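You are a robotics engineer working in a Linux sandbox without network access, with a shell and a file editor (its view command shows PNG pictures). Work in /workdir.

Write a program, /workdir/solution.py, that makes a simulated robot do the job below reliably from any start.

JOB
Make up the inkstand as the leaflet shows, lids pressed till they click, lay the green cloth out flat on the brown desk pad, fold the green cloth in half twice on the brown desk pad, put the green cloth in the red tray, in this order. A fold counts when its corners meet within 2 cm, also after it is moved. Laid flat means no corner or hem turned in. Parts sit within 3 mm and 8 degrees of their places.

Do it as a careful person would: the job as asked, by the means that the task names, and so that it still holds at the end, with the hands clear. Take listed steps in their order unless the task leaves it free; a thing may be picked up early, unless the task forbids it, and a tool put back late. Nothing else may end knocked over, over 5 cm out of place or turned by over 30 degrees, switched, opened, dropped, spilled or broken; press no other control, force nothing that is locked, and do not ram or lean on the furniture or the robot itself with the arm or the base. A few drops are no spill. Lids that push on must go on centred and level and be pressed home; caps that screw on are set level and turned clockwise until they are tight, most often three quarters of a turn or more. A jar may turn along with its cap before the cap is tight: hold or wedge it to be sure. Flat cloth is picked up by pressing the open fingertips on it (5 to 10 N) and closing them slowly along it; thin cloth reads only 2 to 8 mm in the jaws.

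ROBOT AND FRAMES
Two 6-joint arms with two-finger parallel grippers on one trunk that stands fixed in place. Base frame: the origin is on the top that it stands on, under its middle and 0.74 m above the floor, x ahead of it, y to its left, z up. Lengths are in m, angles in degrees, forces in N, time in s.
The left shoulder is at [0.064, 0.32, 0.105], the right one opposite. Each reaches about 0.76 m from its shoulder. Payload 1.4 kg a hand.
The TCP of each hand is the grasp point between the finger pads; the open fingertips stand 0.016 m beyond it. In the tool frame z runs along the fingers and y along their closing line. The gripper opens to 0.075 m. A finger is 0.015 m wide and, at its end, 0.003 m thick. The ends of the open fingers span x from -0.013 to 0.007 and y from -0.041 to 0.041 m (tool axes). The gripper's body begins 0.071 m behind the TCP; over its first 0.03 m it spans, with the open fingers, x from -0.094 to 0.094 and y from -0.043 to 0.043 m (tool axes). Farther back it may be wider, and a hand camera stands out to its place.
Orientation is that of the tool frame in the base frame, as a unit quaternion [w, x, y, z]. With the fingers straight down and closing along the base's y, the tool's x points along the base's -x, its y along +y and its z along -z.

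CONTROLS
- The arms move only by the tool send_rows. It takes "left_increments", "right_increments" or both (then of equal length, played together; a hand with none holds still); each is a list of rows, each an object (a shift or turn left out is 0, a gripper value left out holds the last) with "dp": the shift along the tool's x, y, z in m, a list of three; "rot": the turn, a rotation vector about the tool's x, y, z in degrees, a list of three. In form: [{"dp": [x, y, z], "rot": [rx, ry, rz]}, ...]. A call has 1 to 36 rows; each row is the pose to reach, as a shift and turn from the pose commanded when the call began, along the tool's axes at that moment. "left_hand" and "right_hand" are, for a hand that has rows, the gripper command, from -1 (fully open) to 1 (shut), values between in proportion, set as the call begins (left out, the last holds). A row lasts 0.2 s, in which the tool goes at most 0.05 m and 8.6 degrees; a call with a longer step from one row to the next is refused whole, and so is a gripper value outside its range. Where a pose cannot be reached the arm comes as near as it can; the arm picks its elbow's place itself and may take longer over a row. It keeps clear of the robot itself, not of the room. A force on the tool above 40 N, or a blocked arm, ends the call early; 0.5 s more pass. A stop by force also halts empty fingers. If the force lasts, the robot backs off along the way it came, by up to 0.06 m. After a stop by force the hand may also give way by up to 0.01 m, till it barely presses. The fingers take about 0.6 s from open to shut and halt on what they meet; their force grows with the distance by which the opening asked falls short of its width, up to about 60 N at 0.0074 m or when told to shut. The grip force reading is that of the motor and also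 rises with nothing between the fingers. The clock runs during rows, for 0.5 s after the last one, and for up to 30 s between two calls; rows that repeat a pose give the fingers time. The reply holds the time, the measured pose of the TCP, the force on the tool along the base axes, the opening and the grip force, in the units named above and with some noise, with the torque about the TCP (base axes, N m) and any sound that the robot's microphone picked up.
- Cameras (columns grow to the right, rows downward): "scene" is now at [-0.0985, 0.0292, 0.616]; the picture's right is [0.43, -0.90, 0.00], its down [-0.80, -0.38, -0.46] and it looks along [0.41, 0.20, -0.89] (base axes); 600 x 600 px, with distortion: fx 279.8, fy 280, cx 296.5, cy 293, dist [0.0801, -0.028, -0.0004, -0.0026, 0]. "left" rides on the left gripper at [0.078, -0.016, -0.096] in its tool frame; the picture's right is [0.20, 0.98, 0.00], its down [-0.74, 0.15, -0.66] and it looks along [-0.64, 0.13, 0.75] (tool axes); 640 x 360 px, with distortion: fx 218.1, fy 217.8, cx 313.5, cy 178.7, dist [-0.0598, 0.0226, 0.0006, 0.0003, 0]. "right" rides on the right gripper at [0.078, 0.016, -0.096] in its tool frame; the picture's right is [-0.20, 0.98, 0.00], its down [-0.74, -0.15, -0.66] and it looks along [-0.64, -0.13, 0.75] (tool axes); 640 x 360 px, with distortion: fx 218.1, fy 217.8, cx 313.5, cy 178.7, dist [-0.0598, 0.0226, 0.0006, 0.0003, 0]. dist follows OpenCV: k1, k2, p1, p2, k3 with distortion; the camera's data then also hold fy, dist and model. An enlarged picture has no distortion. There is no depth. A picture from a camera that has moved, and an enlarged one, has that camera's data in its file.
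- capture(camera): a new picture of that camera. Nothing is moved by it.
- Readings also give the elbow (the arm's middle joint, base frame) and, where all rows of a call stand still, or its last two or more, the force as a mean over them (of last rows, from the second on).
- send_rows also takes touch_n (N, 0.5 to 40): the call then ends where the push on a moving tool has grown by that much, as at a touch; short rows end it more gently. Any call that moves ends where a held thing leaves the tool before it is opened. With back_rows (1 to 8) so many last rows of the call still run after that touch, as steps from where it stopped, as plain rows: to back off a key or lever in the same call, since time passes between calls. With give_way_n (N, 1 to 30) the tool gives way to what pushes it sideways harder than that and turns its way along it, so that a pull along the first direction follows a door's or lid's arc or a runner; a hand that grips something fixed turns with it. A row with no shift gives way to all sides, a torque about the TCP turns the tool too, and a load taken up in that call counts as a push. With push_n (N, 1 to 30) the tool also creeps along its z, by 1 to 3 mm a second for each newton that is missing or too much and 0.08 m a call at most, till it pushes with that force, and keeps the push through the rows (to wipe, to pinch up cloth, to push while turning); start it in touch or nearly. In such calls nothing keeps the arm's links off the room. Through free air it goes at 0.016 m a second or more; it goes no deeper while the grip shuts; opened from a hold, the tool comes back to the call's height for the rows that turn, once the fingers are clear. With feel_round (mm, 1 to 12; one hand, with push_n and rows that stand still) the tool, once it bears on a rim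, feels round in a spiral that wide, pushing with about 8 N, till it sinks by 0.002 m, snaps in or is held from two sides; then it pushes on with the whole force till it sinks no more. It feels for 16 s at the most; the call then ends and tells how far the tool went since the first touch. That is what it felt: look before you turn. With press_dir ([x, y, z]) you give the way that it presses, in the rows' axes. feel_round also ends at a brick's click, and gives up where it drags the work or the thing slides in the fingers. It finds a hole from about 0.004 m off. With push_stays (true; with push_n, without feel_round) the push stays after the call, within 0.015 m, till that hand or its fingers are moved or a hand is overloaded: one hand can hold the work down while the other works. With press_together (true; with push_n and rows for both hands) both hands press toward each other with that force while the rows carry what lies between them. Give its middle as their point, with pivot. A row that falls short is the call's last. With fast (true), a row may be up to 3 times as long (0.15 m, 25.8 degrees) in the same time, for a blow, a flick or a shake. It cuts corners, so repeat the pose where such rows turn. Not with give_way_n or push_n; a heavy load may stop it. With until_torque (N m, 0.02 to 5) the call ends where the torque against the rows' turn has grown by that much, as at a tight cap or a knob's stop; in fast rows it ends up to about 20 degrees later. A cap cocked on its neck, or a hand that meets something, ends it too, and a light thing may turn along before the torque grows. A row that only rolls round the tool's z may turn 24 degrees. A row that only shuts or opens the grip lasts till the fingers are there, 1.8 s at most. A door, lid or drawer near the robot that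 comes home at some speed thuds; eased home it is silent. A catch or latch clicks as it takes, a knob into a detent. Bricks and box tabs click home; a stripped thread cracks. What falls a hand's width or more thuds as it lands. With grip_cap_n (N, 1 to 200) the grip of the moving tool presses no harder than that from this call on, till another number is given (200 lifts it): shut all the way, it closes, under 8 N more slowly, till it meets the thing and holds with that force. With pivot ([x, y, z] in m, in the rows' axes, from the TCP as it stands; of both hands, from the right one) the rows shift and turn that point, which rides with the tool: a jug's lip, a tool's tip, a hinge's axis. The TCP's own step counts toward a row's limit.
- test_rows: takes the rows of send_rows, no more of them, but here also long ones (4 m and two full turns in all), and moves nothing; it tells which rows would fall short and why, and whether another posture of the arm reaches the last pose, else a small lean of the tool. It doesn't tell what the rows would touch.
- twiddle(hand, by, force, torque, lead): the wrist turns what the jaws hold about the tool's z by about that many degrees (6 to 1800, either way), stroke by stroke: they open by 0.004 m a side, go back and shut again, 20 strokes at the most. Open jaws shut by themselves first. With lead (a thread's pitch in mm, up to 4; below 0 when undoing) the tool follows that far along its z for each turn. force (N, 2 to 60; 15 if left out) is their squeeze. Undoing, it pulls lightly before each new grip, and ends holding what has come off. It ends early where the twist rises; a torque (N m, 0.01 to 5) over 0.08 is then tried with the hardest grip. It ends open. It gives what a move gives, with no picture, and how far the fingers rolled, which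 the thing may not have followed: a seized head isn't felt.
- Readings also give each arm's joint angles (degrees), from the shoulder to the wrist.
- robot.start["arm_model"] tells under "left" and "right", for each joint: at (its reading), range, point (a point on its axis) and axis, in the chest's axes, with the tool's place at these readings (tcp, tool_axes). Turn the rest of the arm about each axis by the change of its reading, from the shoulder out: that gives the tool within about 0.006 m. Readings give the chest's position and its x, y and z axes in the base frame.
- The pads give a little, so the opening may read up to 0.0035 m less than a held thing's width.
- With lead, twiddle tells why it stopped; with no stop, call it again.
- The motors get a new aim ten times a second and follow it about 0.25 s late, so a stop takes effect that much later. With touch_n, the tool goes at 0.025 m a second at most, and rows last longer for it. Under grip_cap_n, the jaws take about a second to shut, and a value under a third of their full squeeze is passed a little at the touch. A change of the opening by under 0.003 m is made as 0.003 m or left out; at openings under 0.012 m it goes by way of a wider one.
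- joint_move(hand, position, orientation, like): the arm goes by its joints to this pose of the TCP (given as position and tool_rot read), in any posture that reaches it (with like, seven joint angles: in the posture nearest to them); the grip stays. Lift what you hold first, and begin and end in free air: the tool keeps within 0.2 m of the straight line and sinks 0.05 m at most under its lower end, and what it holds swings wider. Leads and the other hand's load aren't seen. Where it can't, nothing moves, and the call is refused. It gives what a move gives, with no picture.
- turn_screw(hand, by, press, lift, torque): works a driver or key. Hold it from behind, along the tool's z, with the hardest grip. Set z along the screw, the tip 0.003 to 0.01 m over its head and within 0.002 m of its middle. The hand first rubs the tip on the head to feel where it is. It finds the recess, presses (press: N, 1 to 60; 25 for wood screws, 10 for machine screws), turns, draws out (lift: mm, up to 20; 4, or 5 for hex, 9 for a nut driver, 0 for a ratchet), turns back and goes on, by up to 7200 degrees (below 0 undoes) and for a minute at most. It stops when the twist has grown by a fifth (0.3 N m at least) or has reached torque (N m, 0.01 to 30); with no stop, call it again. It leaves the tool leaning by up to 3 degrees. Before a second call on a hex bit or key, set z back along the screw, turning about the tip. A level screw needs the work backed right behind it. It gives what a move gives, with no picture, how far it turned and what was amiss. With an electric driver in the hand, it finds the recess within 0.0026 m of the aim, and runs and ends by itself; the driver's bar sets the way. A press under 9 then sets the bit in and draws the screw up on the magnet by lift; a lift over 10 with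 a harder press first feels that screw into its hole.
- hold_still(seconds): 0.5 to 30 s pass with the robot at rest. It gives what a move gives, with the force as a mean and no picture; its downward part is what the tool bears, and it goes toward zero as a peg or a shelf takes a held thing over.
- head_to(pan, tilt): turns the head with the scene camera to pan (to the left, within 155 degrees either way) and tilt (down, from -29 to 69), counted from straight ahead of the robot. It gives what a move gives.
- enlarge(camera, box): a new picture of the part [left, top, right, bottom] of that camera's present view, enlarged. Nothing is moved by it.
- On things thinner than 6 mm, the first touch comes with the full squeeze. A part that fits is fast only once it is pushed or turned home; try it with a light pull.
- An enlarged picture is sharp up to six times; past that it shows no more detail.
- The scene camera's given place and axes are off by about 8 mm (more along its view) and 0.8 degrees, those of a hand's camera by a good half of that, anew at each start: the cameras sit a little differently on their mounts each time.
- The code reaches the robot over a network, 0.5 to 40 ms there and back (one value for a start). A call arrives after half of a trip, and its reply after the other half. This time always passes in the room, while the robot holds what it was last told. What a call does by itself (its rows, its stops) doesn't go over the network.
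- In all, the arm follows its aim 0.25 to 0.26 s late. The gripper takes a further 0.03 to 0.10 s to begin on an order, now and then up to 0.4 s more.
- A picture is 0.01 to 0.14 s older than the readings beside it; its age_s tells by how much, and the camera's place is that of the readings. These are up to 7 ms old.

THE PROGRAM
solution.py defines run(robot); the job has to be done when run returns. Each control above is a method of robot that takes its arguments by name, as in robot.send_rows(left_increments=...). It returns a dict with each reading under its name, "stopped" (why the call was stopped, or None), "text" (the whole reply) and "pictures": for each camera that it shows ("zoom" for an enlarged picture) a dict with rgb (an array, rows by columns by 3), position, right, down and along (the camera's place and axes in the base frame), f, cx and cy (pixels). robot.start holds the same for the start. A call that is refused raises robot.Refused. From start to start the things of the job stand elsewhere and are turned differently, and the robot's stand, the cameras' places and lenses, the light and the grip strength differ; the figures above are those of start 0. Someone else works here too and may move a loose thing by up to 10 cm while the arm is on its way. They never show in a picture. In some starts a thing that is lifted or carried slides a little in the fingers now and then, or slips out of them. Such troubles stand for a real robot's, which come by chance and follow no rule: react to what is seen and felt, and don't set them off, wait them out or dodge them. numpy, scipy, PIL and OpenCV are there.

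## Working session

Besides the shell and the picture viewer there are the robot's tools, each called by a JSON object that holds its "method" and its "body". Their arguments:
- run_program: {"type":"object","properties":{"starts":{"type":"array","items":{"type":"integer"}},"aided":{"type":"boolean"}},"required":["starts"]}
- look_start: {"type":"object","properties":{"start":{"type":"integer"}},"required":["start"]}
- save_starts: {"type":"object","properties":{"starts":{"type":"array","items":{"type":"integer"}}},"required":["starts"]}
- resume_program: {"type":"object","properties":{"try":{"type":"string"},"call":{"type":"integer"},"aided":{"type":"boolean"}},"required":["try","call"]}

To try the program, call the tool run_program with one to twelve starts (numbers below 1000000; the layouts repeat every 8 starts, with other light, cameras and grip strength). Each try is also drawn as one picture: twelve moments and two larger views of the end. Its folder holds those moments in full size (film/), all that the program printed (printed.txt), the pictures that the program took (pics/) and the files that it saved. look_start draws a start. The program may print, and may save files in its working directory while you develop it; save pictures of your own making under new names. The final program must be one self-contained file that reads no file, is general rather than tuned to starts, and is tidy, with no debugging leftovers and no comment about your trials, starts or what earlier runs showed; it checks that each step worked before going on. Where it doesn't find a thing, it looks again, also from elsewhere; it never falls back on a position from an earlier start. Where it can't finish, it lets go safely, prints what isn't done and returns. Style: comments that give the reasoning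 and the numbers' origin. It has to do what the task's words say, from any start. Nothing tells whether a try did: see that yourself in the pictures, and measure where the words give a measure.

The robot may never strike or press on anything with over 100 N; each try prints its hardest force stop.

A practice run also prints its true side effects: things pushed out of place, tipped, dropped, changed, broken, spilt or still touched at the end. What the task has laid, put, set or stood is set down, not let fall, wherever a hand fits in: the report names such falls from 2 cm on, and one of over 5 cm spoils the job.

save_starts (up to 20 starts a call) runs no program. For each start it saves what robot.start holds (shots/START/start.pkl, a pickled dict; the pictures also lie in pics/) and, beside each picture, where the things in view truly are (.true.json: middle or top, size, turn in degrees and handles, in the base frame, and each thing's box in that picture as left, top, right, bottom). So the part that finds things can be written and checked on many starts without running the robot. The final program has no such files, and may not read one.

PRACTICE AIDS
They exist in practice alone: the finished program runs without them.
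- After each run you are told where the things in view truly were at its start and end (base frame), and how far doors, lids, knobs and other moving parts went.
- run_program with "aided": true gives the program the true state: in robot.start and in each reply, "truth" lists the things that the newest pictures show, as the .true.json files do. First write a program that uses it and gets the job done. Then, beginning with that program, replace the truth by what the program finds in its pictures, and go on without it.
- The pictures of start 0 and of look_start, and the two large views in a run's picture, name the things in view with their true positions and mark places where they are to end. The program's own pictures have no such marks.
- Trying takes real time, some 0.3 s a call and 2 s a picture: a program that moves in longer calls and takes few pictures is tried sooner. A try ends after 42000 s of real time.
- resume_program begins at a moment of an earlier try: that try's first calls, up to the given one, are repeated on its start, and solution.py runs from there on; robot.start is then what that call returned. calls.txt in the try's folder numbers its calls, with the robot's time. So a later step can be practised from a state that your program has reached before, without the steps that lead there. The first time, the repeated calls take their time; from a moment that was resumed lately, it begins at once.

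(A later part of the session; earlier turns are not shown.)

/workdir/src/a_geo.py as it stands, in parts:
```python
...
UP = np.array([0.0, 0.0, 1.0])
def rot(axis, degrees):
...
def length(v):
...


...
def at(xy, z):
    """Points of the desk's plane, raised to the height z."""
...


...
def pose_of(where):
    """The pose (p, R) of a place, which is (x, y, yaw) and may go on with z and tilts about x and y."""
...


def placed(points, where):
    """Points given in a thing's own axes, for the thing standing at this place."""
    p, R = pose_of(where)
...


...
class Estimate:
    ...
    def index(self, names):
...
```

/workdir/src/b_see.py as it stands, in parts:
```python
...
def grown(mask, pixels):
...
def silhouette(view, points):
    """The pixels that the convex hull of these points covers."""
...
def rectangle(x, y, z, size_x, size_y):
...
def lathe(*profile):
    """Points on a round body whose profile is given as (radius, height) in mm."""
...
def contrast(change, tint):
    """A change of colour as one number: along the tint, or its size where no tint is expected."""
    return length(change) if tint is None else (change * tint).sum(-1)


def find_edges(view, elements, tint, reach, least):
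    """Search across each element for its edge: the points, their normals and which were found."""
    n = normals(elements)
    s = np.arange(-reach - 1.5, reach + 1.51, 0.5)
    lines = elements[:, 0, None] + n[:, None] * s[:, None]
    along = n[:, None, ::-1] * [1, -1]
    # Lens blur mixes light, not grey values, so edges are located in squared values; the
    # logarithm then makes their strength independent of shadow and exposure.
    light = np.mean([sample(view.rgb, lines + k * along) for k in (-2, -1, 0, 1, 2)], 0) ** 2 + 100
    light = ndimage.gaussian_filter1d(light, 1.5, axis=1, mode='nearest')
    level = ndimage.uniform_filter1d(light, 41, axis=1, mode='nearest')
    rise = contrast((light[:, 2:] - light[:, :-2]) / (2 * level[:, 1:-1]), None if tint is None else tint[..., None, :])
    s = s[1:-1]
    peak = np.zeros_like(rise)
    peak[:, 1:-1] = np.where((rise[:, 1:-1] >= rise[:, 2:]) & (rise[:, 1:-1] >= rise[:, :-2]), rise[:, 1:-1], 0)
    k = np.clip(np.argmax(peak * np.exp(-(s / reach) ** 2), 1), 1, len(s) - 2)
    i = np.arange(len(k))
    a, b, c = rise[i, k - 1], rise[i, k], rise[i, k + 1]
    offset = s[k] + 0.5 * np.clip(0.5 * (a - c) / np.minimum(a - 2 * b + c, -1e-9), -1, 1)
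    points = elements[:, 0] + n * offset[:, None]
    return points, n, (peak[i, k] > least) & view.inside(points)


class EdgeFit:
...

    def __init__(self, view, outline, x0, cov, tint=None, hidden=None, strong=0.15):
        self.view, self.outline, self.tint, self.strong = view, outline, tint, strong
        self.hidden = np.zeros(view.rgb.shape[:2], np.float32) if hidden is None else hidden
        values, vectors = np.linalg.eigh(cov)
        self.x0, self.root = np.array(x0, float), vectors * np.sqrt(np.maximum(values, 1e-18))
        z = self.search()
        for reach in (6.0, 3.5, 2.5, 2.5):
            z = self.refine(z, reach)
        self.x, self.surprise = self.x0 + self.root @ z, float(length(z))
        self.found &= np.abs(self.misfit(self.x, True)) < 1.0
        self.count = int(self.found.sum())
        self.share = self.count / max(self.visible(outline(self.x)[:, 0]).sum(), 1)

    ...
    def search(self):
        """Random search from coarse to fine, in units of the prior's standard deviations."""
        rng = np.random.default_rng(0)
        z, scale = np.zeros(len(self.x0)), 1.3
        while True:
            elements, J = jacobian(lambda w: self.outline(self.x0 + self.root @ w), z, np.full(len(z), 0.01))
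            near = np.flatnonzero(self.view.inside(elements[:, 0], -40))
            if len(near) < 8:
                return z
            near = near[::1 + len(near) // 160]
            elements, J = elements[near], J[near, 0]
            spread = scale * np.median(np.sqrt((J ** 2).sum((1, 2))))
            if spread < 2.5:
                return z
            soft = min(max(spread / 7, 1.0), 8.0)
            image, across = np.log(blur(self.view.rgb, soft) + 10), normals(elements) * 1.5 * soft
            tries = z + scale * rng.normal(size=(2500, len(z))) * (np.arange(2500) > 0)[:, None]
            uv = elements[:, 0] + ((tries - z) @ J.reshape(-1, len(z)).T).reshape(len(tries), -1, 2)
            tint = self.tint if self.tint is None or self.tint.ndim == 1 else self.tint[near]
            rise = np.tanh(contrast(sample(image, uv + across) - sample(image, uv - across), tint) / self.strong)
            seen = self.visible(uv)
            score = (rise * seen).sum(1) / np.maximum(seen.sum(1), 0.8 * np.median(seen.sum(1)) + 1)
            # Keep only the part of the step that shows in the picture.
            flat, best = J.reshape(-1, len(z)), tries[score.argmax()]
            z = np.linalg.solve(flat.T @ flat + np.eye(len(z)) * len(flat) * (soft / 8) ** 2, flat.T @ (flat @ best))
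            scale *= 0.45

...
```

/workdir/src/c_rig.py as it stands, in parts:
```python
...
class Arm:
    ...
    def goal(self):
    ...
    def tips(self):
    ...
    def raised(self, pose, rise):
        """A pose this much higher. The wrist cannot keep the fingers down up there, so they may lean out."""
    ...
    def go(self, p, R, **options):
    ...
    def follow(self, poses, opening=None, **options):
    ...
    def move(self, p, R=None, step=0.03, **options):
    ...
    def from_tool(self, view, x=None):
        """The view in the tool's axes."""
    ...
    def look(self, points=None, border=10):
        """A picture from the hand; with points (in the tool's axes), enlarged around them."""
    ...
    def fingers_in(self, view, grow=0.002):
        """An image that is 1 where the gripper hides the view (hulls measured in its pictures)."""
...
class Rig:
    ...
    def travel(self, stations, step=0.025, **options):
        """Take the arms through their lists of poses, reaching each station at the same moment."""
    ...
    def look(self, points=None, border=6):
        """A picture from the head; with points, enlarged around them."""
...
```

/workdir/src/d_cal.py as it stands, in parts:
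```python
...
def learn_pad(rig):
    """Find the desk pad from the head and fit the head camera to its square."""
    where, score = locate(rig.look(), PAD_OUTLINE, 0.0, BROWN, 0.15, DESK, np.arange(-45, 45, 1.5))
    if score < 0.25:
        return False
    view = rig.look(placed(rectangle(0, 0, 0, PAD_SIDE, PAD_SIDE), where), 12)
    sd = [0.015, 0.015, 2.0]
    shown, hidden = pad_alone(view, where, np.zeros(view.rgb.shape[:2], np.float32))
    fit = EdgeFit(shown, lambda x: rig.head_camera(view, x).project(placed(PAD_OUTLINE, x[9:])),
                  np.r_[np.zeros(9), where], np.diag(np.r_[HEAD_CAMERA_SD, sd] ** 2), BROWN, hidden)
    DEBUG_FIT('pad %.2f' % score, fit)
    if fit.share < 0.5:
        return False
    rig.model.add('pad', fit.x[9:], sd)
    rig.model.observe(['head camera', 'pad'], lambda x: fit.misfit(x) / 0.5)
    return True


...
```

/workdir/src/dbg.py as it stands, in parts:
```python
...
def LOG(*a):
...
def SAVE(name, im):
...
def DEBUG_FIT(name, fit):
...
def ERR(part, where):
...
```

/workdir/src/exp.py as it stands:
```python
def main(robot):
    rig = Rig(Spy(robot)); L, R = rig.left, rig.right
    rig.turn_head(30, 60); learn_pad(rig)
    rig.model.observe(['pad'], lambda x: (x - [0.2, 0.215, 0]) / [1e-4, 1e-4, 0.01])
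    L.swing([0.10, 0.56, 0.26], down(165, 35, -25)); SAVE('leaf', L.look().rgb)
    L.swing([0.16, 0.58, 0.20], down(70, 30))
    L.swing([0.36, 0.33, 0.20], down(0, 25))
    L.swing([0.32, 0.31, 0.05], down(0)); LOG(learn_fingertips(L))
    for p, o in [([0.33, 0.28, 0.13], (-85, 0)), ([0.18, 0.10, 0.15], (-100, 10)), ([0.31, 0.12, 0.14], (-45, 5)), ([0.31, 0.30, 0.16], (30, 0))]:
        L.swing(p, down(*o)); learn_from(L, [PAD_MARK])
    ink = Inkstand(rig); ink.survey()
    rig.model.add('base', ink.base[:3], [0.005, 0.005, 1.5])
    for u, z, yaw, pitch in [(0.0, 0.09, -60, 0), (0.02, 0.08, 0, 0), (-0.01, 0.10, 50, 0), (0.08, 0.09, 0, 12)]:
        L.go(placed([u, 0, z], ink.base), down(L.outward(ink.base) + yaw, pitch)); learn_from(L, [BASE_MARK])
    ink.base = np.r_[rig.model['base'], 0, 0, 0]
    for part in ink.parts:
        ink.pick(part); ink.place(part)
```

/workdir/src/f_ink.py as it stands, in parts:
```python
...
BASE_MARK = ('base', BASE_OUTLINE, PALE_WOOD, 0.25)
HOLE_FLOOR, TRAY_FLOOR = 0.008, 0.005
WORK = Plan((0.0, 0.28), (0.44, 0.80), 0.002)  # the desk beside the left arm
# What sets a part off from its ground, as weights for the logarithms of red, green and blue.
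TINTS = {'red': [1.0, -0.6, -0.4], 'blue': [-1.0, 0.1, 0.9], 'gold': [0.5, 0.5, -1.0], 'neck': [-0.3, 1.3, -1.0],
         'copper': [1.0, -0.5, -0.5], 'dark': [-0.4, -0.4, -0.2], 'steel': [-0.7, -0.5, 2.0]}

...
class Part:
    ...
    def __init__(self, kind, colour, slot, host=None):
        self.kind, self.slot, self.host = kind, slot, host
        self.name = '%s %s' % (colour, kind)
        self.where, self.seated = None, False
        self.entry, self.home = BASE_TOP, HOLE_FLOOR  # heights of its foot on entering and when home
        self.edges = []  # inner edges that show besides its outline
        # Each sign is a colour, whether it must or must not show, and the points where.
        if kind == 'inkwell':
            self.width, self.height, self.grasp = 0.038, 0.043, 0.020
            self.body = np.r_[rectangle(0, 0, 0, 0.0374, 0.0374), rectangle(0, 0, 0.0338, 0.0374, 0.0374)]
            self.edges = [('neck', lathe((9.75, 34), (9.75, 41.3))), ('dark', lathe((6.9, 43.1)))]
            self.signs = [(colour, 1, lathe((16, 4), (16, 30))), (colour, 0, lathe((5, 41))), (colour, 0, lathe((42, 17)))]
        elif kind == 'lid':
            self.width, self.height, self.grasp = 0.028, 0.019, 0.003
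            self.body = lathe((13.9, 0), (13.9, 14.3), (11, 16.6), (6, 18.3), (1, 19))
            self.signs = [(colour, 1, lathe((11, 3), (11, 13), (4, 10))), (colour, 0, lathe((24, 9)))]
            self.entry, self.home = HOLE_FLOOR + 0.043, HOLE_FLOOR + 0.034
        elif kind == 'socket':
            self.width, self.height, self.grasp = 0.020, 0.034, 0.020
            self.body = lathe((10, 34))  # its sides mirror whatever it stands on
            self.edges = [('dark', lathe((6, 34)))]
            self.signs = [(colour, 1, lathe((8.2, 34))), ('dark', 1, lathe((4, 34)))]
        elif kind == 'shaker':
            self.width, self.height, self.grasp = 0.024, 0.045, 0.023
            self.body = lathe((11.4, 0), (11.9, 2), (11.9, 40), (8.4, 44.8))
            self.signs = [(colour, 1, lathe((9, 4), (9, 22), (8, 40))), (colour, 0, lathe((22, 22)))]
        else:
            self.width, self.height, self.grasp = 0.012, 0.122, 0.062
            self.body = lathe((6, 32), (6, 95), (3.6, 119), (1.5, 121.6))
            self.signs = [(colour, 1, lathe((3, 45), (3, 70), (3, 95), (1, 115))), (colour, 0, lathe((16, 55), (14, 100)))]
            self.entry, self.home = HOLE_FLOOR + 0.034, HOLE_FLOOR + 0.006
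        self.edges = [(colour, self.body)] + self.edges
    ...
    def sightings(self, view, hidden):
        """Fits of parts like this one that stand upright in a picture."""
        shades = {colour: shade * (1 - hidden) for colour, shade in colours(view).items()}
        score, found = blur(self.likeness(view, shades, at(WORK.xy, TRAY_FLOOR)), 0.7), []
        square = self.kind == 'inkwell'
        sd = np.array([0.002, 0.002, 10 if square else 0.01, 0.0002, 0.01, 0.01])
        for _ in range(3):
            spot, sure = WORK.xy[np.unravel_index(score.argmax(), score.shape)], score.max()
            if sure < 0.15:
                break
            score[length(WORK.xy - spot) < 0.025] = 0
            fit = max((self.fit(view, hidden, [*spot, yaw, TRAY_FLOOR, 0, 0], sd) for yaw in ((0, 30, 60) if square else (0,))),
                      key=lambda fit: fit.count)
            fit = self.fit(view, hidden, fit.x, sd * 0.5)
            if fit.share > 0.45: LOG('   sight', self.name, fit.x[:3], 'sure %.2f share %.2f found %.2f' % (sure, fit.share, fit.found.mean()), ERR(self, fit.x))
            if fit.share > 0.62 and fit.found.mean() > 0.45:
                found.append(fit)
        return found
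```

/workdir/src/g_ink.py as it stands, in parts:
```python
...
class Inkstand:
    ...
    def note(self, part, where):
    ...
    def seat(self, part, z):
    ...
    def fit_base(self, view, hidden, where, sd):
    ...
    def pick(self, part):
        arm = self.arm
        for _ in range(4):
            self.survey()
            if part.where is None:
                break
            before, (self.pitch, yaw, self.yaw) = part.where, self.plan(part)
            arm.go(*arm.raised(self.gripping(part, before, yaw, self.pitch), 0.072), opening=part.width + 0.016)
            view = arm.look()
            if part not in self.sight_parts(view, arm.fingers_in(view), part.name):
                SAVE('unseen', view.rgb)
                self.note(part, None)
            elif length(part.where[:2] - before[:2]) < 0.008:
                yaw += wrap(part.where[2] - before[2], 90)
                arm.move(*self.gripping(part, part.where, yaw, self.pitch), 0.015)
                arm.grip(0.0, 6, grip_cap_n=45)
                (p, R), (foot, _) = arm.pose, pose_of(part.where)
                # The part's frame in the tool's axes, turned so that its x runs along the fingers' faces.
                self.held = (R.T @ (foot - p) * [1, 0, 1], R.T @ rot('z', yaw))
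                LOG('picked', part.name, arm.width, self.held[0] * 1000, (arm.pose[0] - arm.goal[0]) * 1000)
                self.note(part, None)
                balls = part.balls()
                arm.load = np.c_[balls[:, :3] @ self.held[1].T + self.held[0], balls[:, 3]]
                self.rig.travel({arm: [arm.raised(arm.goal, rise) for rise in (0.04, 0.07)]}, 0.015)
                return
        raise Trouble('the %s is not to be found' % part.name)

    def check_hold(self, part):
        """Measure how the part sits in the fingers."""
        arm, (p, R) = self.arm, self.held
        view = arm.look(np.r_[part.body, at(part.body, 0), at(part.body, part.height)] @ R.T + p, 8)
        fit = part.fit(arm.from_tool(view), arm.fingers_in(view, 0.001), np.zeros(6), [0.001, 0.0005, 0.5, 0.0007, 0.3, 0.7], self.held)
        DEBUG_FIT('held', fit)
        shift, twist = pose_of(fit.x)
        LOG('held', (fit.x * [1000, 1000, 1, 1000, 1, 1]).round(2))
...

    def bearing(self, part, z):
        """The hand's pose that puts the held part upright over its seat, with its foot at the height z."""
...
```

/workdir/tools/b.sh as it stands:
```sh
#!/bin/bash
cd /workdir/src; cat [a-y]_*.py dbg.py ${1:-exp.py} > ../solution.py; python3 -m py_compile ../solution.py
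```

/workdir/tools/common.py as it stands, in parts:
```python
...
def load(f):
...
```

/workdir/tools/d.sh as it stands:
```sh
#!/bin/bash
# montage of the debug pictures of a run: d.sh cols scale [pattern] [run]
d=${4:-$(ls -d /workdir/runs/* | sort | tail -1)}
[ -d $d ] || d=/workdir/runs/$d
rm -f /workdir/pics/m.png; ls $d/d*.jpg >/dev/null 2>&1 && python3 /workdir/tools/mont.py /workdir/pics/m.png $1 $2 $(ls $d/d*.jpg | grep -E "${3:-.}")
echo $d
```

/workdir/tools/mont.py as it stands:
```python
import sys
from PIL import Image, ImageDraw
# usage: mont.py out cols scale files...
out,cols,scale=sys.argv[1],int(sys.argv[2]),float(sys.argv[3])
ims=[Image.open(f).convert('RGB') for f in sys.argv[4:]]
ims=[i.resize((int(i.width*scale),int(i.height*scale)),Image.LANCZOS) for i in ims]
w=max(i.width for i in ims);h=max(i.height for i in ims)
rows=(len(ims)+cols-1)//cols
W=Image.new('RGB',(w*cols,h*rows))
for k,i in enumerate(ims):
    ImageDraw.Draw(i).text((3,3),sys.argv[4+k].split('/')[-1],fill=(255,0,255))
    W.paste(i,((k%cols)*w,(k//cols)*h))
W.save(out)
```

View /workdir/pics/m.png

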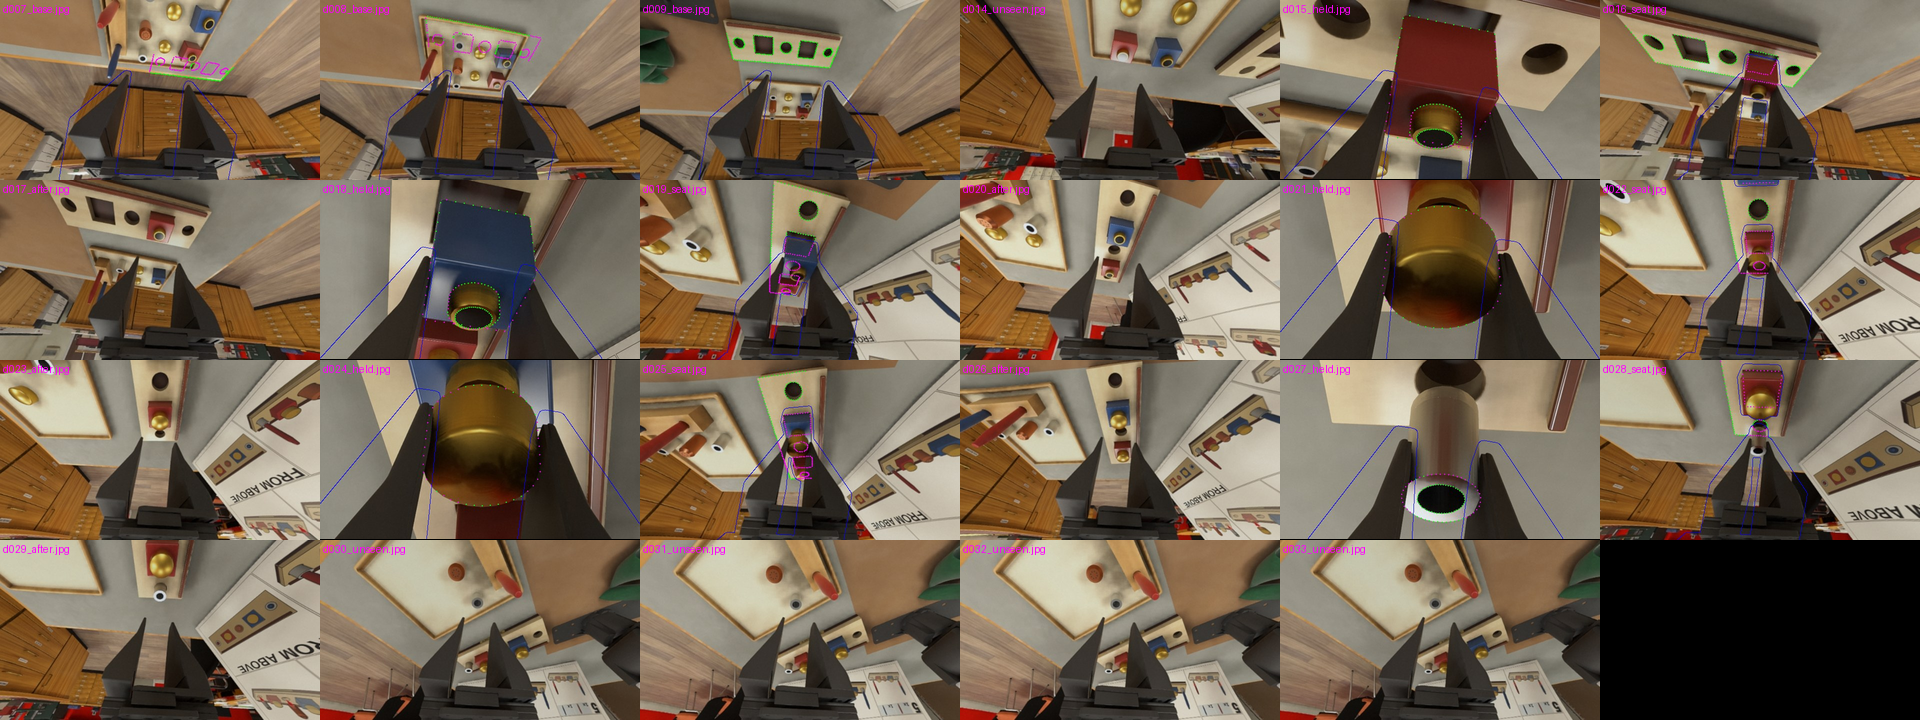

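```bash
cd /workdir && python3 - <<'E'
s=open('src/b_see.py').read()
s=s.replace('''    """A change of colour as one number: along the tint, or its size where no tint is expected."""
    return length(change) if tint is None else (change * tint).sum(-1)''','''    """A change of colour as one number: along the tint, or its size where the tint is zero."""
    return (change * tint).sum(-1) + 0.6 * length(change) * (length(tint) == 0)''')
s=s.replace("None if tint is None else tint[..., None, :])","tint[..., None, :])")
s=s.replace("tint=None, hidden=None, strong=0.15):","tint, hidden, strong):")
s=s.replace('''        self.view, self.outline, self.tint, self.strong = view, outline, tint, strong
        self.hidden = np.zeros(view.rgb.shape[:2], np.float32) if hidden is None else hidden
''','''        self.view, self.outline, self.tint, self.hidden, self.strong = view, outline, tint, hidden, strong
''')
s=s.replace("self.tint if self.tint is None or self.tint.ndim == 1","self.tint if self.tint.ndim == 1")
open('src/b_see.py','w').write(s)
s=open('src/d_cal.py').read()
s=s.replace("BROWN, hidden)","BROWN, hidden, 0.15)")
open('src/d_cal.py','w').write(s)
s=open('src/f_ink.py').read()
s=s.replace("HOLE_FLOOR, TRAY_FLOOR = 0.008","HOLE_FLOOR, TRAY_FLOOR = 0.012")
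s=s.replace("'steel': [-0.7, -0.5, 2.0]}","'steel': [0.0] * 3, 'ink': [0.0] * 3}")
s=s.replace("('dark', lathe((6.9, 43.1)))","('ink', lathe((6.9, 43.1)))")
s=s.replace("0.038, 0.043, 0.020","0.038, 0.043, 0.017").replace("0.020, 0.034, 0.020","0.020, 0.034, 0.017").replace("0.024, 0.045, 0.023","0.024, 0.045, 0.021")
s=s.replace("if fit.share > 0.45: LOG","if 0.8 > fit.share > 0.5: LOG")
open('src/f_ink.py','w').write(s)
s=open('src/g_ink.py').read()
s=s[:s.index('    def check_hold')]+'''    def bearing(self, part, foot):
        """The hand's pose that holds the part upright with its foot at this point."""
        yaw = self.base[2] + 90 * round((self.yaw - self.base[2]) / 90) if part.kind == 'inkwell' else self.yaw
        R = rot('z', yaw) @ self.held[1].T
        return foot - R @ self.held[0], R

    def foot(self):
        p, R = self.arm.pose
        return p + R @ self.held[0]

    def bulk(self, part):
        """Points around the held part, in the tool's axes."""
        return np.r_[at(part.body, 0), part.body, [[0, 0, part.height]]] @ self.held[1].T + self.held[0]

    def behind_hand(self, view, part):
        return np.maximum(self.arm.fingers_in(view), grown(silhouette(self.arm.from_tool(view), self.bulk(part)), 4))

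    def take_aim(self, part):
        """Measure the held part and its seat in one picture, so that the arm's errors drop out."""
        arm, (p, R), seat = self.arm, self.arm.pose, self.seat(part, part.entry)
        view = arm.look(np.r_[self.bulk(part), (placed(rectangle(0, 0, 0, 0.05, 0.05), seat) - p) @ R], 4)
        fit = part.fit(arm.from_tool(view), arm.fingers_in(view, 0.001), np.zeros(6), [0.001, 0.0005, 0.5, 0.0007, 0.3, 0.7], self.held)
        DEBUG_FIT('held', fit)
        shift, twist = pose_of(fit.x)
        self.held = (self.held[0] + self.held[1] @ shift, self.held[1] @ twist)
        LOG('held', (fit.x * [1000, 1000, 1, 1000, 1, 1]).round(2))
        if part.host:
            fit = part.host.fit(view, self.behind_hand(view, part), self.seat(part, HOLE_FLOOR), [0.001, 0.001, 0.7, 0.0005, 0.2, 0.2])
            entry = placed([0, 0, part.entry - HOLE_FLOOR], fit.x)
        else:
            fit = self.fit_base(view, self.behind_hand(view, part), self.base, 0.001)
            entry = placed([part.slot, 0, part.entry], fit.x)
        DEBUG_FIT('seat', fit)
        LOG('entry', ((entry - pose_of(seat)[0]) * 1000).round(2))
        return entry

    def steer(self, part, points):
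        """Lead the part's foot through points, making up for what the joints' friction holds back."""
        extra = np.zeros(3)
        for point in points:
            self.arm.move(*self.bearing(part, point + extra), 0.004, free=False)
            LOG('  steer', ((self.foot() - point) * 1000).round(1))
            extra[:2] += 0.8 * (point - self.foot())[:2]

    def place(self, part):
        arm = self.arm
        arm.go(*arm.raised(self.bearing(part, at(self.seat(part, 0), 0)), 0.075))
        view = arm.look()
        fit = self.fit_base(view, self.behind_hand(view, part), self.base, 0.002)
        LOG('base', ((fit.x - self.base) * [1000, 1000, 1, 1000, 1, 1]).round(2), fit.count, '%.2f' % fit.share)
        self.base = fit.x
        arm.move(*self.bearing(part, at(self.seat(part, 0), part.entry + 0.017)), 0.015)
        entry = self.take_aim(part)
        self.steer(part, [entry + rise * UP for rise in (0.010, 0.005, 0.001)])
        for _ in range(4):
            before = self.foot()[2]
            reply = arm.follow([arm.goal] * 7, rest=0, push_n=30 if part.kind == 'lid' else 8, press_dir=(arm.aim[1].T @ -UP).tolist())
            LOG('  push', ((self.foot() - entry) * 1000).round(1), arm.force, arm.width)
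            if 'snap' in reply['text'] or before - self.foot()[2] < 0.001:
                break
        arm.follow([(arm.goal[0] + UP * 0.002, arm.goal[1])] * 4, part.width + 0.012, rest=0)
        arm.load = arm.load[:0]
        self.rig.travel({arm: [arm.raised(arm.goal, rise) for rise in (0.04, 0.072)]}, 0.015)
        part.seated = True
        view = arm.look()
        fit = part.fit(view, arm.fingers_in(view), np.r_[entry[:2], self.base[2], part.home, 0, 0], [0.0008, 0.0008, 1, 0.003, 1, 1])
        DEBUG_FIT('after', fit)
        self.note(part, fit.x)
        LOG('placed', part.name, 'z %.4f' % fit.x[3], fit.x[4:], ERR(part, part.where))
'''
s=s.replace("grip_cap_n=45","grip_cap_n=58")
open('src/g_ink.py','w').write(s)
E
tools/b.sh
```

```text
(no output)
```

{"method": "run_program", "body": {"starts": [3], "aided": true}}

```text
start 3: the program ran to its end; ended at 72 s after 45 calls; force stops 0; side effects: none; picture: runs/046_start3/film.png
truly, at the start (base frame, m): inkstand base middle [0.092, 0.551, 0.015], turned 105.0 degrees; inkwell middle [0.281, 0.644, 0.027], turned 92.0 degrees; pen socket middle [0.368, 0.53, 0.022], turned 87.0 degrees; desk pen middle [0.344, 0.481, 0.066], turned 87.0 degrees; inkwell middle [0.353, 0.64, 0.027], turned 83.0 degrees; pen socket middle [0.253, 0.537, 0.022], turned 87.0 degrees; desk pen middle [0.272, 0.485, 0.066], turned 87.0 degrees; sand shaker middle [0.311, 0.534, 0.028], turned 87.0 degrees; inkwell lid middle [0.349, 0.581, 0.015], turned 87.0 degrees; inkwell lid middle [0.278, 0.584, 0.015], turned 87.0 degrees; green cloth middle [0.185, 0.217, 0.025], its own corners [[0.276, 0.157, 0.006], [0.256, 0.236, 0.001], [0.128, 0.3, 0.001], [0.152, 0.144, 0.001]], 18% lying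 open; brown desk pad top [0.2, 0.215, 0.0], turned 90.0 degrees; red tray inside top [0.245, -0.132, 0.005], turned 84.0 degrees; inkstand parts tray middle [0.313, 0.568, 0.019], turned 87.0 degrees; red tray middle [0.245, -0.132, 0.011], turned 84.0 degrees; inkstand leaflet middle [-0.14, 0.514, 0.133], turned 88.0 degrees
truly, at the end (base frame, m): inkstand base middle [0.092, 0.551, 0.015], turned 105.0 degrees; inkwell middle [0.281, 0.644, 0.027], turned 92.0 degrees; pen socket middle [0.368, 0.53, 0.022], turned 87.0 degrees; desk pen middle [0.344, 0.481, 0.066], turned 87.0 degrees; inkwell middle [0.35, 0.641, 0.027], turned 88.0 degrees; desk pen middle [0.272, 0.485, 0.066], turned 87.0 degrees; sand shaker middle [0.311, 0.534, 0.028], turned 87.0 degrees; inkwell lid middle [0.349, 0.581, 0.015], turned 87.0 degrees; green cloth middle [0.185, 0.217, 0.025], its own corners [[0.276, 0.157, 0.006], [0.256, 0.236, 0.001], [0.128, 0.3, 0.001], [0.152, 0.144, 0.001]], 18% lying open; brown desk pad top [0.2, 0.215, 0.0], turned 90.0 degrees; red tray inside top [0.245, -0.132, 0.005], turned 84.0 degrees; inkstand parts tray middle [0.313, 0.568, 0.019], turned 87.0 degrees; red tray middle [0.245, -0.132, 0.011], turned 84.0 degrees
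```

```bash
cd /workdir && d=$(tools/d.sh 6 0.5 'held|seat|after|unseen'); cut -c1-150 $d/log.txt | grep -v 'fit.*learn' | sed 's/^\[[0-9]* [0-9]*s\] *//' | tr '\n' '|' | sed 's/|plan/\n\nplan/g; s/  */ /g'
```

```text
fit 1 pad 0.76 n 244 share 0.87 surprise 1.4 rms 0.06|True|fit 7 base 0.34 n 82 share 0.34 surprise 1.1 rms 0.28|sight blue pen [0.3459 0.4796 0. ] sure 0.74 share 0.69 found 0.69 err [ 1.9 -1.4 -0. ] tilt 0|fit 8 base 0.40 n 77 share 0.32 surprise 2.4 rms 0.36|fit 9 base 0.97 n 244 share 1.00 surprise 3.0 rms 0.13

plan red inkwell [ 1.19 15. 82.64 105.03]|sight red inkwell [ 0.3489 0.6405 -6.6985] sure 0.56 share 0.61 found 0.61 err [-4.1 0.5 -0.5] tilt 0 yaw 0.3

plan red inkwell [ 1.05 20. 352.33 375.03]|picked red inkwell 0.0374 [ 9.541 -0. 33.3238] [1.1877 0.4666 0.4839]|>> send_rows ['stopped in row 5 (left hand): the held thing left the tool; the commanded pose is now the measured one']|FAILED Trouble('stopped in row 5 (left hand): the held thing left the tool; the commanded pose is now the measured one') [('main', 1758), ('p|
```

View /workdir/pics/m.png

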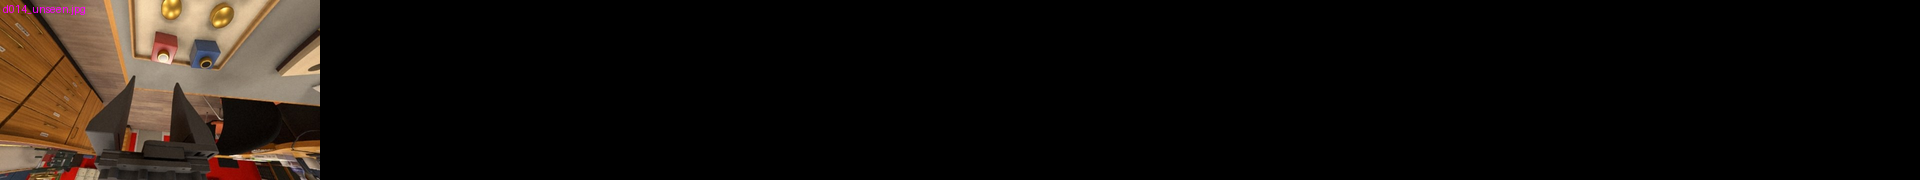

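```bash
cd /workdir && python3 - <<'E'
s=open('src/f_ink.py').read()
s=s.replace(", 'neck': [-0.3, 1.3, -1.0],",",").replace("'steel': [0.0] * 3, 'ink': [0.0] * 3}","'steel': [0.0] * 3, 'glossy': [0.0] * 3}")
s=s.replace("('neck', lathe","('glossy', lathe").replace("('ink', lathe","('glossy', lathe")
s=s.replace("if fit.share > 0.62 and fit.found.mean() > 0.45:","if fit.share > max(0.5, 1 - sure) and fit.found.mean() > 0.45:")
open('src/f_ink.py','w').write(s)
s=open('src/g_ink.py').read()
s+='''
    def back_off(self):
        """After a mishap, open the empty hand and take it up."""
        arm = self.arm
        arm.load = arm.load[:0]
        if arm.tips[2] < 0.07:
            arm.move(*arm.raised(arm.goal, 0.08 - arm.tips[2]), 0.015)

    def make_up(self):
        for part in self.parts:
            for _ in range(4):
                try:
                    self.pick(part)
                    self.place(part)
                    break
                except Trouble as trouble:
                    LOG('TROUBLE', trouble, self.arm.width, self.arm.tips)
                    SAVE('unseen', self.arm.look().rgb)
                    self.back_off()
'''
open('src/g_ink.py','w').write(s)
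s=open('src/exp.py').read()
s=s[:s.index("    for part in ink.parts")]+"    ink.make_up()\n"
open('src/exp.py','w').write(s)
E
tools/b.sh; cat > tools/l.sh <<'E'
#!/bin/bash
cut -c1-${W:-150} $1/log.txt | grep -vE "fit.*learn|${2:-XXX}" | sed 's/^\[[0-9]* [0-9]*s\] *//' | tr '\n' '|' | sed 's/|plan/\nplan/g; s/  */ /g; s/ share / /g; s/ surprise / /g; s/ rms / /g'; echo
E
chmod +x tools/l.sh
```

```text
(no output)
```

{"method": "run_program", "body": {"starts": [3], "aided": true}}

```text
start 3: the program ran to its end; ended at 286 s after 189 calls; force stops 0; side effects: none; picture: runs/047_start3/film.png
truly, at the start (base frame, m): inkstand base middle [0.092, 0.551, 0.015], turned 105.0 degrees; inkwell middle [0.281, 0.644, 0.027], turned 92.0 degrees; pen socket middle [0.368, 0.53, 0.022], turned 87.0 degrees; desk pen middle [0.344, 0.481, 0.066], turned 87.0 degrees; inkwell middle [0.353, 0.64, 0.027], turned 83.0 degrees; pen socket middle [0.253, 0.537, 0.022], turned 87.0 degrees; desk pen middle [0.272, 0.485, 0.066], turned 87.0 degrees; sand shaker middle [0.311, 0.534, 0.028], turned 87.0 degrees; inkwell lid middle [0.349, 0.581, 0.015], turned 87.0 degrees; inkwell lid middle [0.278, 0.584, 0.015], turned 87.0 degrees; green cloth middle [0.185, 0.217, 0.025], its own corners [[0.276, 0.157, 0.006], [0.256, 0.236, 0.001], [0.128, 0.3, 0.001], [0.152, 0.144, 0.001]], 18% lying open; brown desk pad top [0.2, 0.215, 0.0], turned 90.0 degrees; red tray inside top [0.245, -0.132, 0.005], turned 84.0 degrees; inkstand parts tray middle [0.313, 0.568, 0.019], turned 87.0 degrees; red tray middle [0.245, -0.132, 0.011], turned 84.0 degrees; inkstand leaflet middle [-0.14, 0.514, 0.133], turned 88.0 degrees
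truly, at the end (base frame, m): inkstand base middle [0.092, 0.551, 0.015], turned 105.0 degrees; inkwell middle [0.106, 0.504, 0.034], turned 105.0 degrees; pen socket middle [0.067, 0.645, 0.029], turned 83.0 degrees; desk pen middle [0.117, 0.454, 0.079], turned 146.0 degrees; inkwell middle [0.08, 0.598, 0.034], turned 105.0 degrees; pen socket middle [0.118, 0.457, 0.029], turned 125.0 degrees; desk pen middle [0.153, 0.741, 0.006], turned -152.0 degrees; sand shaker middle [0.093, 0.551, 0.035], turned 107.0 degrees; inkwell lid middle [0.08, 0.598, 0.056], turned -179.0 degrees; inkwell lid middle [0.106, 0.504, 0.056], turned 153.0 degrees; green cloth middle [0.185, 0.217, 0.025], its own corners [[0.276, 0.157, 0.006], [0.256, 0.236, 0.001], [0.128, 0.3, 0.001], [0.152, 0.144, 0.001]], 18% lying open; brown desk pad top [0.2, 0.215, 0.0], turned 90.0 degrees; red tray inside top [0.245, -0.132, 0.005], turned 84.0 degrees; red tray middle [0.245, -0.132, 0.011], turned 84.0 degrees; inkstand parts tray middle [0.313, 0.568, 0.019], turned 87.0 degrees; inkstand leaflet middle [-0.14, 0.514, 0.133], turned 88.0 degrees
```

```bash
cd /workdir && d=$(tools/d.sh 6 0.5 'held|seat|after|unseen'); tools/l.sh $d
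```

```text
fit 1 pad 0.76 n 243 0.87 1.4 0.06|True|fit 7 base 0.34 n 82 0.34 1.4 0.27|sight blue pen [0.3455 0.4803 0. ] sure 0.74 0.69 found 0.69 err [ 1.5 -0.7 0. ] tilt 0|fit 8 base 0.39 n 76 0.51 1.4 0.40|fit 9 base 0.96 n 244 1.00 3.3 0.13
plan red inkwell [ 1.18 15. 82.7 105.07]|sight red inkwell [ 0.348 0.6419 83.0588] sure 0.57 0.55 found 0.55 err [-5. 1.9 -0.6] tilt 0 yaw 0.1|picked red inkwell 0.0374 [ 6.7168 -0. 33.9355] [-1.5525 0.7815 0.4984]|base [-1.29 1.47 -0.3 0.44 0.17 0.07] 89 1.00|fit 14 held n 103 0.79 6.0 0.33|held [ 1.65 -0.23 0.07 -3.83 -0.18 -1.18]|fit 15 seat n 34 0.92 1.2 0.12|entry [-0.14 0.32 0.73]|steer [ 1.3 0. -1.1]|steer [-0.6 0.1 -0.6]|steer [ 0.3 0. -0.7]|push [ 0.2 -0. -11.8] [-0.2 -1.9 8.5] 0.0374|push [ -0.2 -0. -11.9] [-0.4 -2.6 9.3] 0.0374|fit 16 after n 115 0.80 1.7 0.38|placed red inkwell z 0.0140 [-0.4635 -0.8698] err [-3.3 -1.3 1.5] tilt 0 yaw 0.3
plan blue inkwell [ 1.39 10. 91.52 104.77]|picked blue inkwell 0.0374 [ 4.2235 -0. 34.6029] [-0.6296 0.6551 1.0202]|base [ 1.52 0.6 0.18 -0.61 0.25 0.09] 106 1.00|fit 17 held n 99 0.77 3.4 0.41|held [ 2.38 0.22 0.1 -1.44 0.32 -0.5 ]|fit 18 seat n 42 0.98 1.3 0.22|entry [ 0.64 -0.65 -0.34]|steer [-0.1 1.1 1.3]|steer [-0.8 -1. 0.8]|steer [0. 0.4 1.5]|push [ 0.2 0.4 -9.2] [-0.9 -0.2 -0.3] 0.0374|push [ 0.1 0.3 -12.1] [-0.1 1.3 8.4] 0.0374|push [ 0.1 0.3 -12.1] [-1.3 1.3 9.1] 0.0374|fit 19 after n 121 0.84 0.8 0.33|placed blue inkwell z 0.0117 [0.1934 0.5912] err [-1.8 0.5 -0.8] tilt 0 yaw -0.0
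plan gold lid [ 1.36 10. -5.87 86.48]|picked gold lid 0.0268 [ 1.5172 -0. 20.1146] [0.4157 0.5613 0.2759]|base [-1.68 -0.1 -0.1 0.09 -0.41 -0.14] 55 1.00|fit 20 held n 24 0.80 3.6 0.32|held [-0.38 -0.08 0.01 -2.29 -0.04 0.95]|fit 21 seat n 51 0.80 3.2 0.30|entry [-0.5 0.08 1.41]|steer [ 0.8 0.2 -1. ]|steer [-0.2 0.3 -0.8]|steer [-0.3 0.1 -0.5]|>> send_rows ['heard: snap']|push [ -0. -1.5 -13.4] [ 0.2 -1.3 25.3] 0.0268|fit 22 after n 41 0.85 1.1 0.32|placed gold lid z 0.0472 [0.2792 0.0315] err [-3.1 -0.8 0.7] tilt 0
plan gold lid [ 1.44 5. 12.61 78.6 ]|picked gold lid 0.0264 [ 0.3297 -0. 19.6608] [0.2644 0.7796 0.1605]|base [ 1.3 0.04 0.16 -0.41 0.17 0.11] 84 0.97|fit 23 held n 19 0.68 2.1 0.29|held [-0.33 -0.09 -0.03 -1.42 -0.05 0.19]|fit 24 seat n 70 0.90 2.3 0.38|entry [ 1.68 -0.66 0.27]|steer [-1. 1.5 1.7]|steer [-0.2 -1. 0.9]|steer [0.7 0.3 1. ]|>> send_rows ['heard: snap']|push [ -1. -2.8 -13.4] [ 0.3 1.8 26.5] 0.0264|fit 25 after n 44 0.92 0.8 0.26|placed gold lid z 0.0453 [-0.0652 0.2082] err [-1.6 0.8 -1.2] tilt 0
plan steel socket [ 1.38 10. 76.87 89.19]|picked steel socket 0.0186 [ 2.5955 0. 34.1463] [-0.8337 0.6339 -0.1926]|base [-1.51 0.04 -0.26 0.91 -0.07 -0.11] 64 1.00|fit 26 held n 71 0.96 2.9 0.26|held [-0.64 -0.24 0.04 -1.59 0.05 1.12]|fit 27 seat n 29 0.85 2.3 0.25|entry [-1.75 -0.42 0.99]|steer [-0.3 -0.8 -0.5]|steer [-0.2 0.4 0.7]|steer [-0.1 0.4 1.3]|push [-0.1 0.2 1.3] [ 0. 2.1 10.2] 0.0186|fit 28 after n 30 0.31 4.2 0.54|placed steel socket z 0.0030 [0.6196 1.5118] err [ -4.6 4. -15. ] tilt 25
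plan steel socket [ 1.49 0. 51.32 91.04]|picked steel socket 0.0187 [-2.664 -0. 30.8467] [-1.1165 -0.9162 -2.1318]|base [ 3.09 -0.94 0.28 -0.87 0.05 0.04] 61 1.00|fit 29 held n 68 0.94 2.7 0.39|held [-1.23 -0.32 0.01 -0.39 -0.02 1.58]|fit 30 seat n 44 1.00 1.4 0.28|entry [-0.07 0.41 -1. ]|steer [ 1.2 -0.2 -0.1]|steer [ 0.9 -0.7 0.1]|steer [ 0.9 -0.2 0.4]|push [ 0.8 -0.3 1.3] [-0.6 -0.4 7.9] 0.0187|fit 31 after n 96 1.00 1.1 0.07|placed steel socket z 0.0096 [ 0.0279 -0.4173] err [-1.4 0.1 -2.4] tilt 0
plan copper shaker [ 1.46 5. 73.04 92.74]|picked copper shaker 0.0226 [ 2.8146 -0. 38.4782] [0.0013 1.1186 1.1132]|base [-1.13 0.53 -0.27 0.32 -0.16 -0.07] 61 1.00|fit 32 held n 27 1.00 3.2 0.45|held [ 1.44 -0.03 0.01 -1.69 0.15 -0.94]|fit 33 seat n 31 0.97 0.6 0.18|entry [0.17 0.27 0.11]|steer [ 1.5 -0.8 1.4]|steer [0.7 0.2 2. ]|steer [ 0.9 -1.6 1.3]|push [ 0.2 -0.8 -11.6] [ 0.7 3.7 12.3] 0.0226|push [ 0.6 -0.6 -11.3] [-0.3 0.8 8.2] 0.0226|fit 34 after n 27 0.56 2.3 0.30|placed copper shaker z 0.0121 [1.1807 0.969 ] err [-2.1 0.9 -0.4] tilt 0
plan red pen [ 1.32 15. 40.96 89.05]|picked red pen 0.0113 [17.7875 -0. 76.4868] [-0.5369 0.8691 -0.5334]|base [-1.7 -0.7 -0.17 0.37 0.04 0.01] 28 1.00|fit 35 held n 11 0.79 1.4 0.25|held [-0.13 -0.05 -0. -0.95 0.03 -0.34]|fit 36 seat n 20 0.24 3.5 0.47|entry [ 0.92 -3.32 -0.4 ]|steer [-0.7 0.7 -1.6]|steer [0.1 1.5 0.4]|steer [ 0.3 3.1 -0.2]|push [ -1.4 11.3 -14.2] [0.6 1.1 2.5] 0.0113|push [ -1.5 12.4 -19.4] [-1.6 3.7 8.8] 0.0113|push [ -1.5 12.4 -19.4] [-0.2 4.1 10.1] 0.0113|fit 37 after n 8 0.17 1.7 0.32|placed red pen z 0.0203 [-0.307 -0.8297] err [-89.5 -98.7 75.3] tilt 90
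plan blue pen [ 1.16 20. 32.27 90.91]|sight blue pen [0.3408 0.4813 0. ] sure 0.71 0.77 found 0.77 err [-3.2 0.3 -0. ] tilt 0|picked blue pen 0.0114 [21.393 -0. 74.9855] [-0.3191 0.2332 -0.6154]|base [ 1.97 -1.23 0.53 -0.68 0.09 0.02] 61 1.03|fit 38 held n 12 0.75 3.8 0.37|held [-1.84 -0.25 0. -2.09 0.17 -0.83]|fit 39 seat n 66 1.00 1.3 0.06|entry [ 0.9 -0.43 -0.38]|steer [-1.4 -0.2 -0.4]|steer [ 0. -0.4 0.6]|steer [0.4 0.2 0.5]|push [ -0.3 -0.8 -10.1] [0.6 0.4 0.6] 0.0114|push [ -0.5 -0.3 -20.3] [0.1 1. 1.2] 0.0114|push [ 0.1 -0.5 -28. ] [-1. -0.7 9. ] 0.0114|push [ -0. -0.1 -28.3] [-0.5 -1.9 8.7] 0.0114|fit 40 after n 28 0.58 1.1 0.46|placed blue pen z 0.0166 [ 0.8643 -0.5841] err [-0.1 -1. -1.4] tilt 3|
```

View /workdir/pics/m.png

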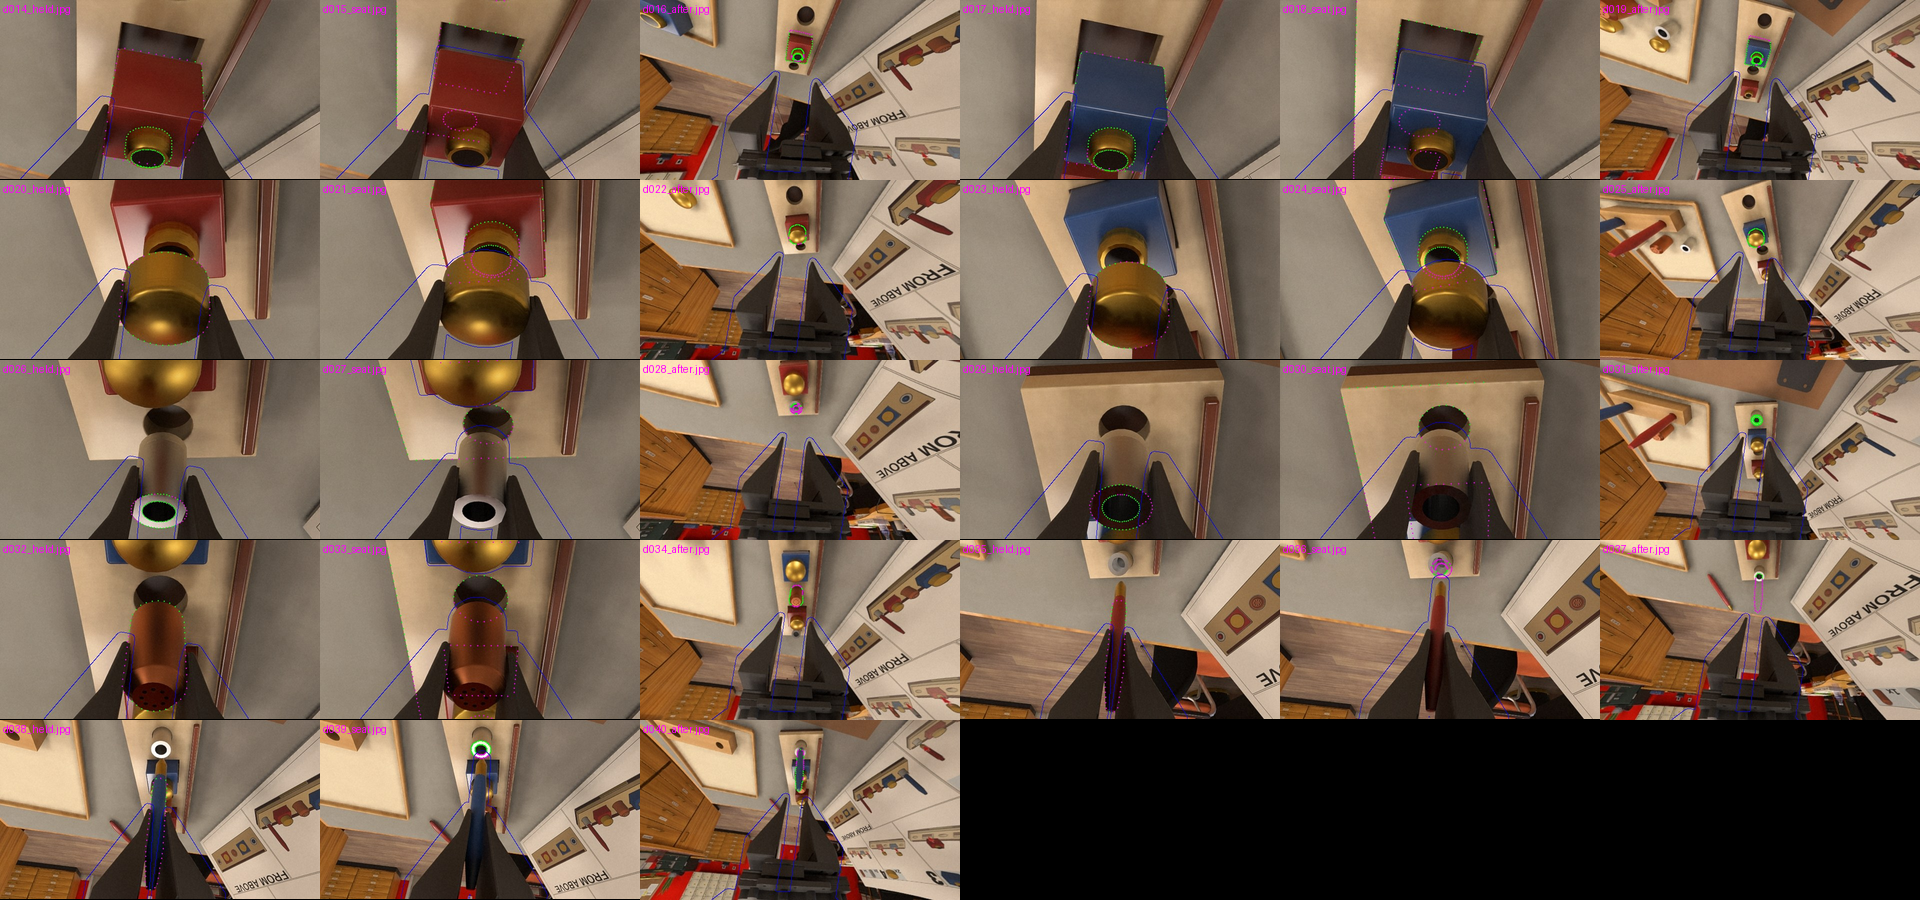

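```bash
cd /workdir && python3 - <<'E'
from PIL import Image
import glob
d='/workdir/runs/047_start3/'
W=Image.new('RGB',(1440,600))
for k,f in enumerate(['d035_held.jpg','d038_held.jpg']):
    W.paste(Image.open(d+f).crop((260,20,380,170)).resize((480,600),Image.BICUBIC),(480*k,0))
W.paste(Image.open(d+'d037_after.jpg').crop((220,60,280,135)).resize((480,600),Image.BICUBIC),(960,0))
W.save('/workdir/pics/m.png')
E
grep learn runs/047_start3/log.txt
```

```text
[16 24s] fit 3 learn pad n 97 share 0.86 surprise 2.1 rms 0.08
[18 27s] fit 4 learn pad n 102 share 0.86 surprise 1.7 rms 0.09
[20 29s] fit 5 learn pad n 92 share 0.93 surprise 0.7 rms 0.06
[22 33s] fit 6 learn pad n 112 share 1.00 surprise 1.6 rms 0.06
[30 47s] fit 10 learn base n 223 share 1.00 surprise 3.7 rms 0.13
[32 50s] fit 11 learn base n 185 share 1.00 surprise 3.9 rms 0.11
[34 53s] fit 12 learn base n 180 share 1.00 surprise 2.9 rms 0.17
[36 56s] fit 13 learn base n 120 share 1.00 surprise 3.4 rms 0.13
```

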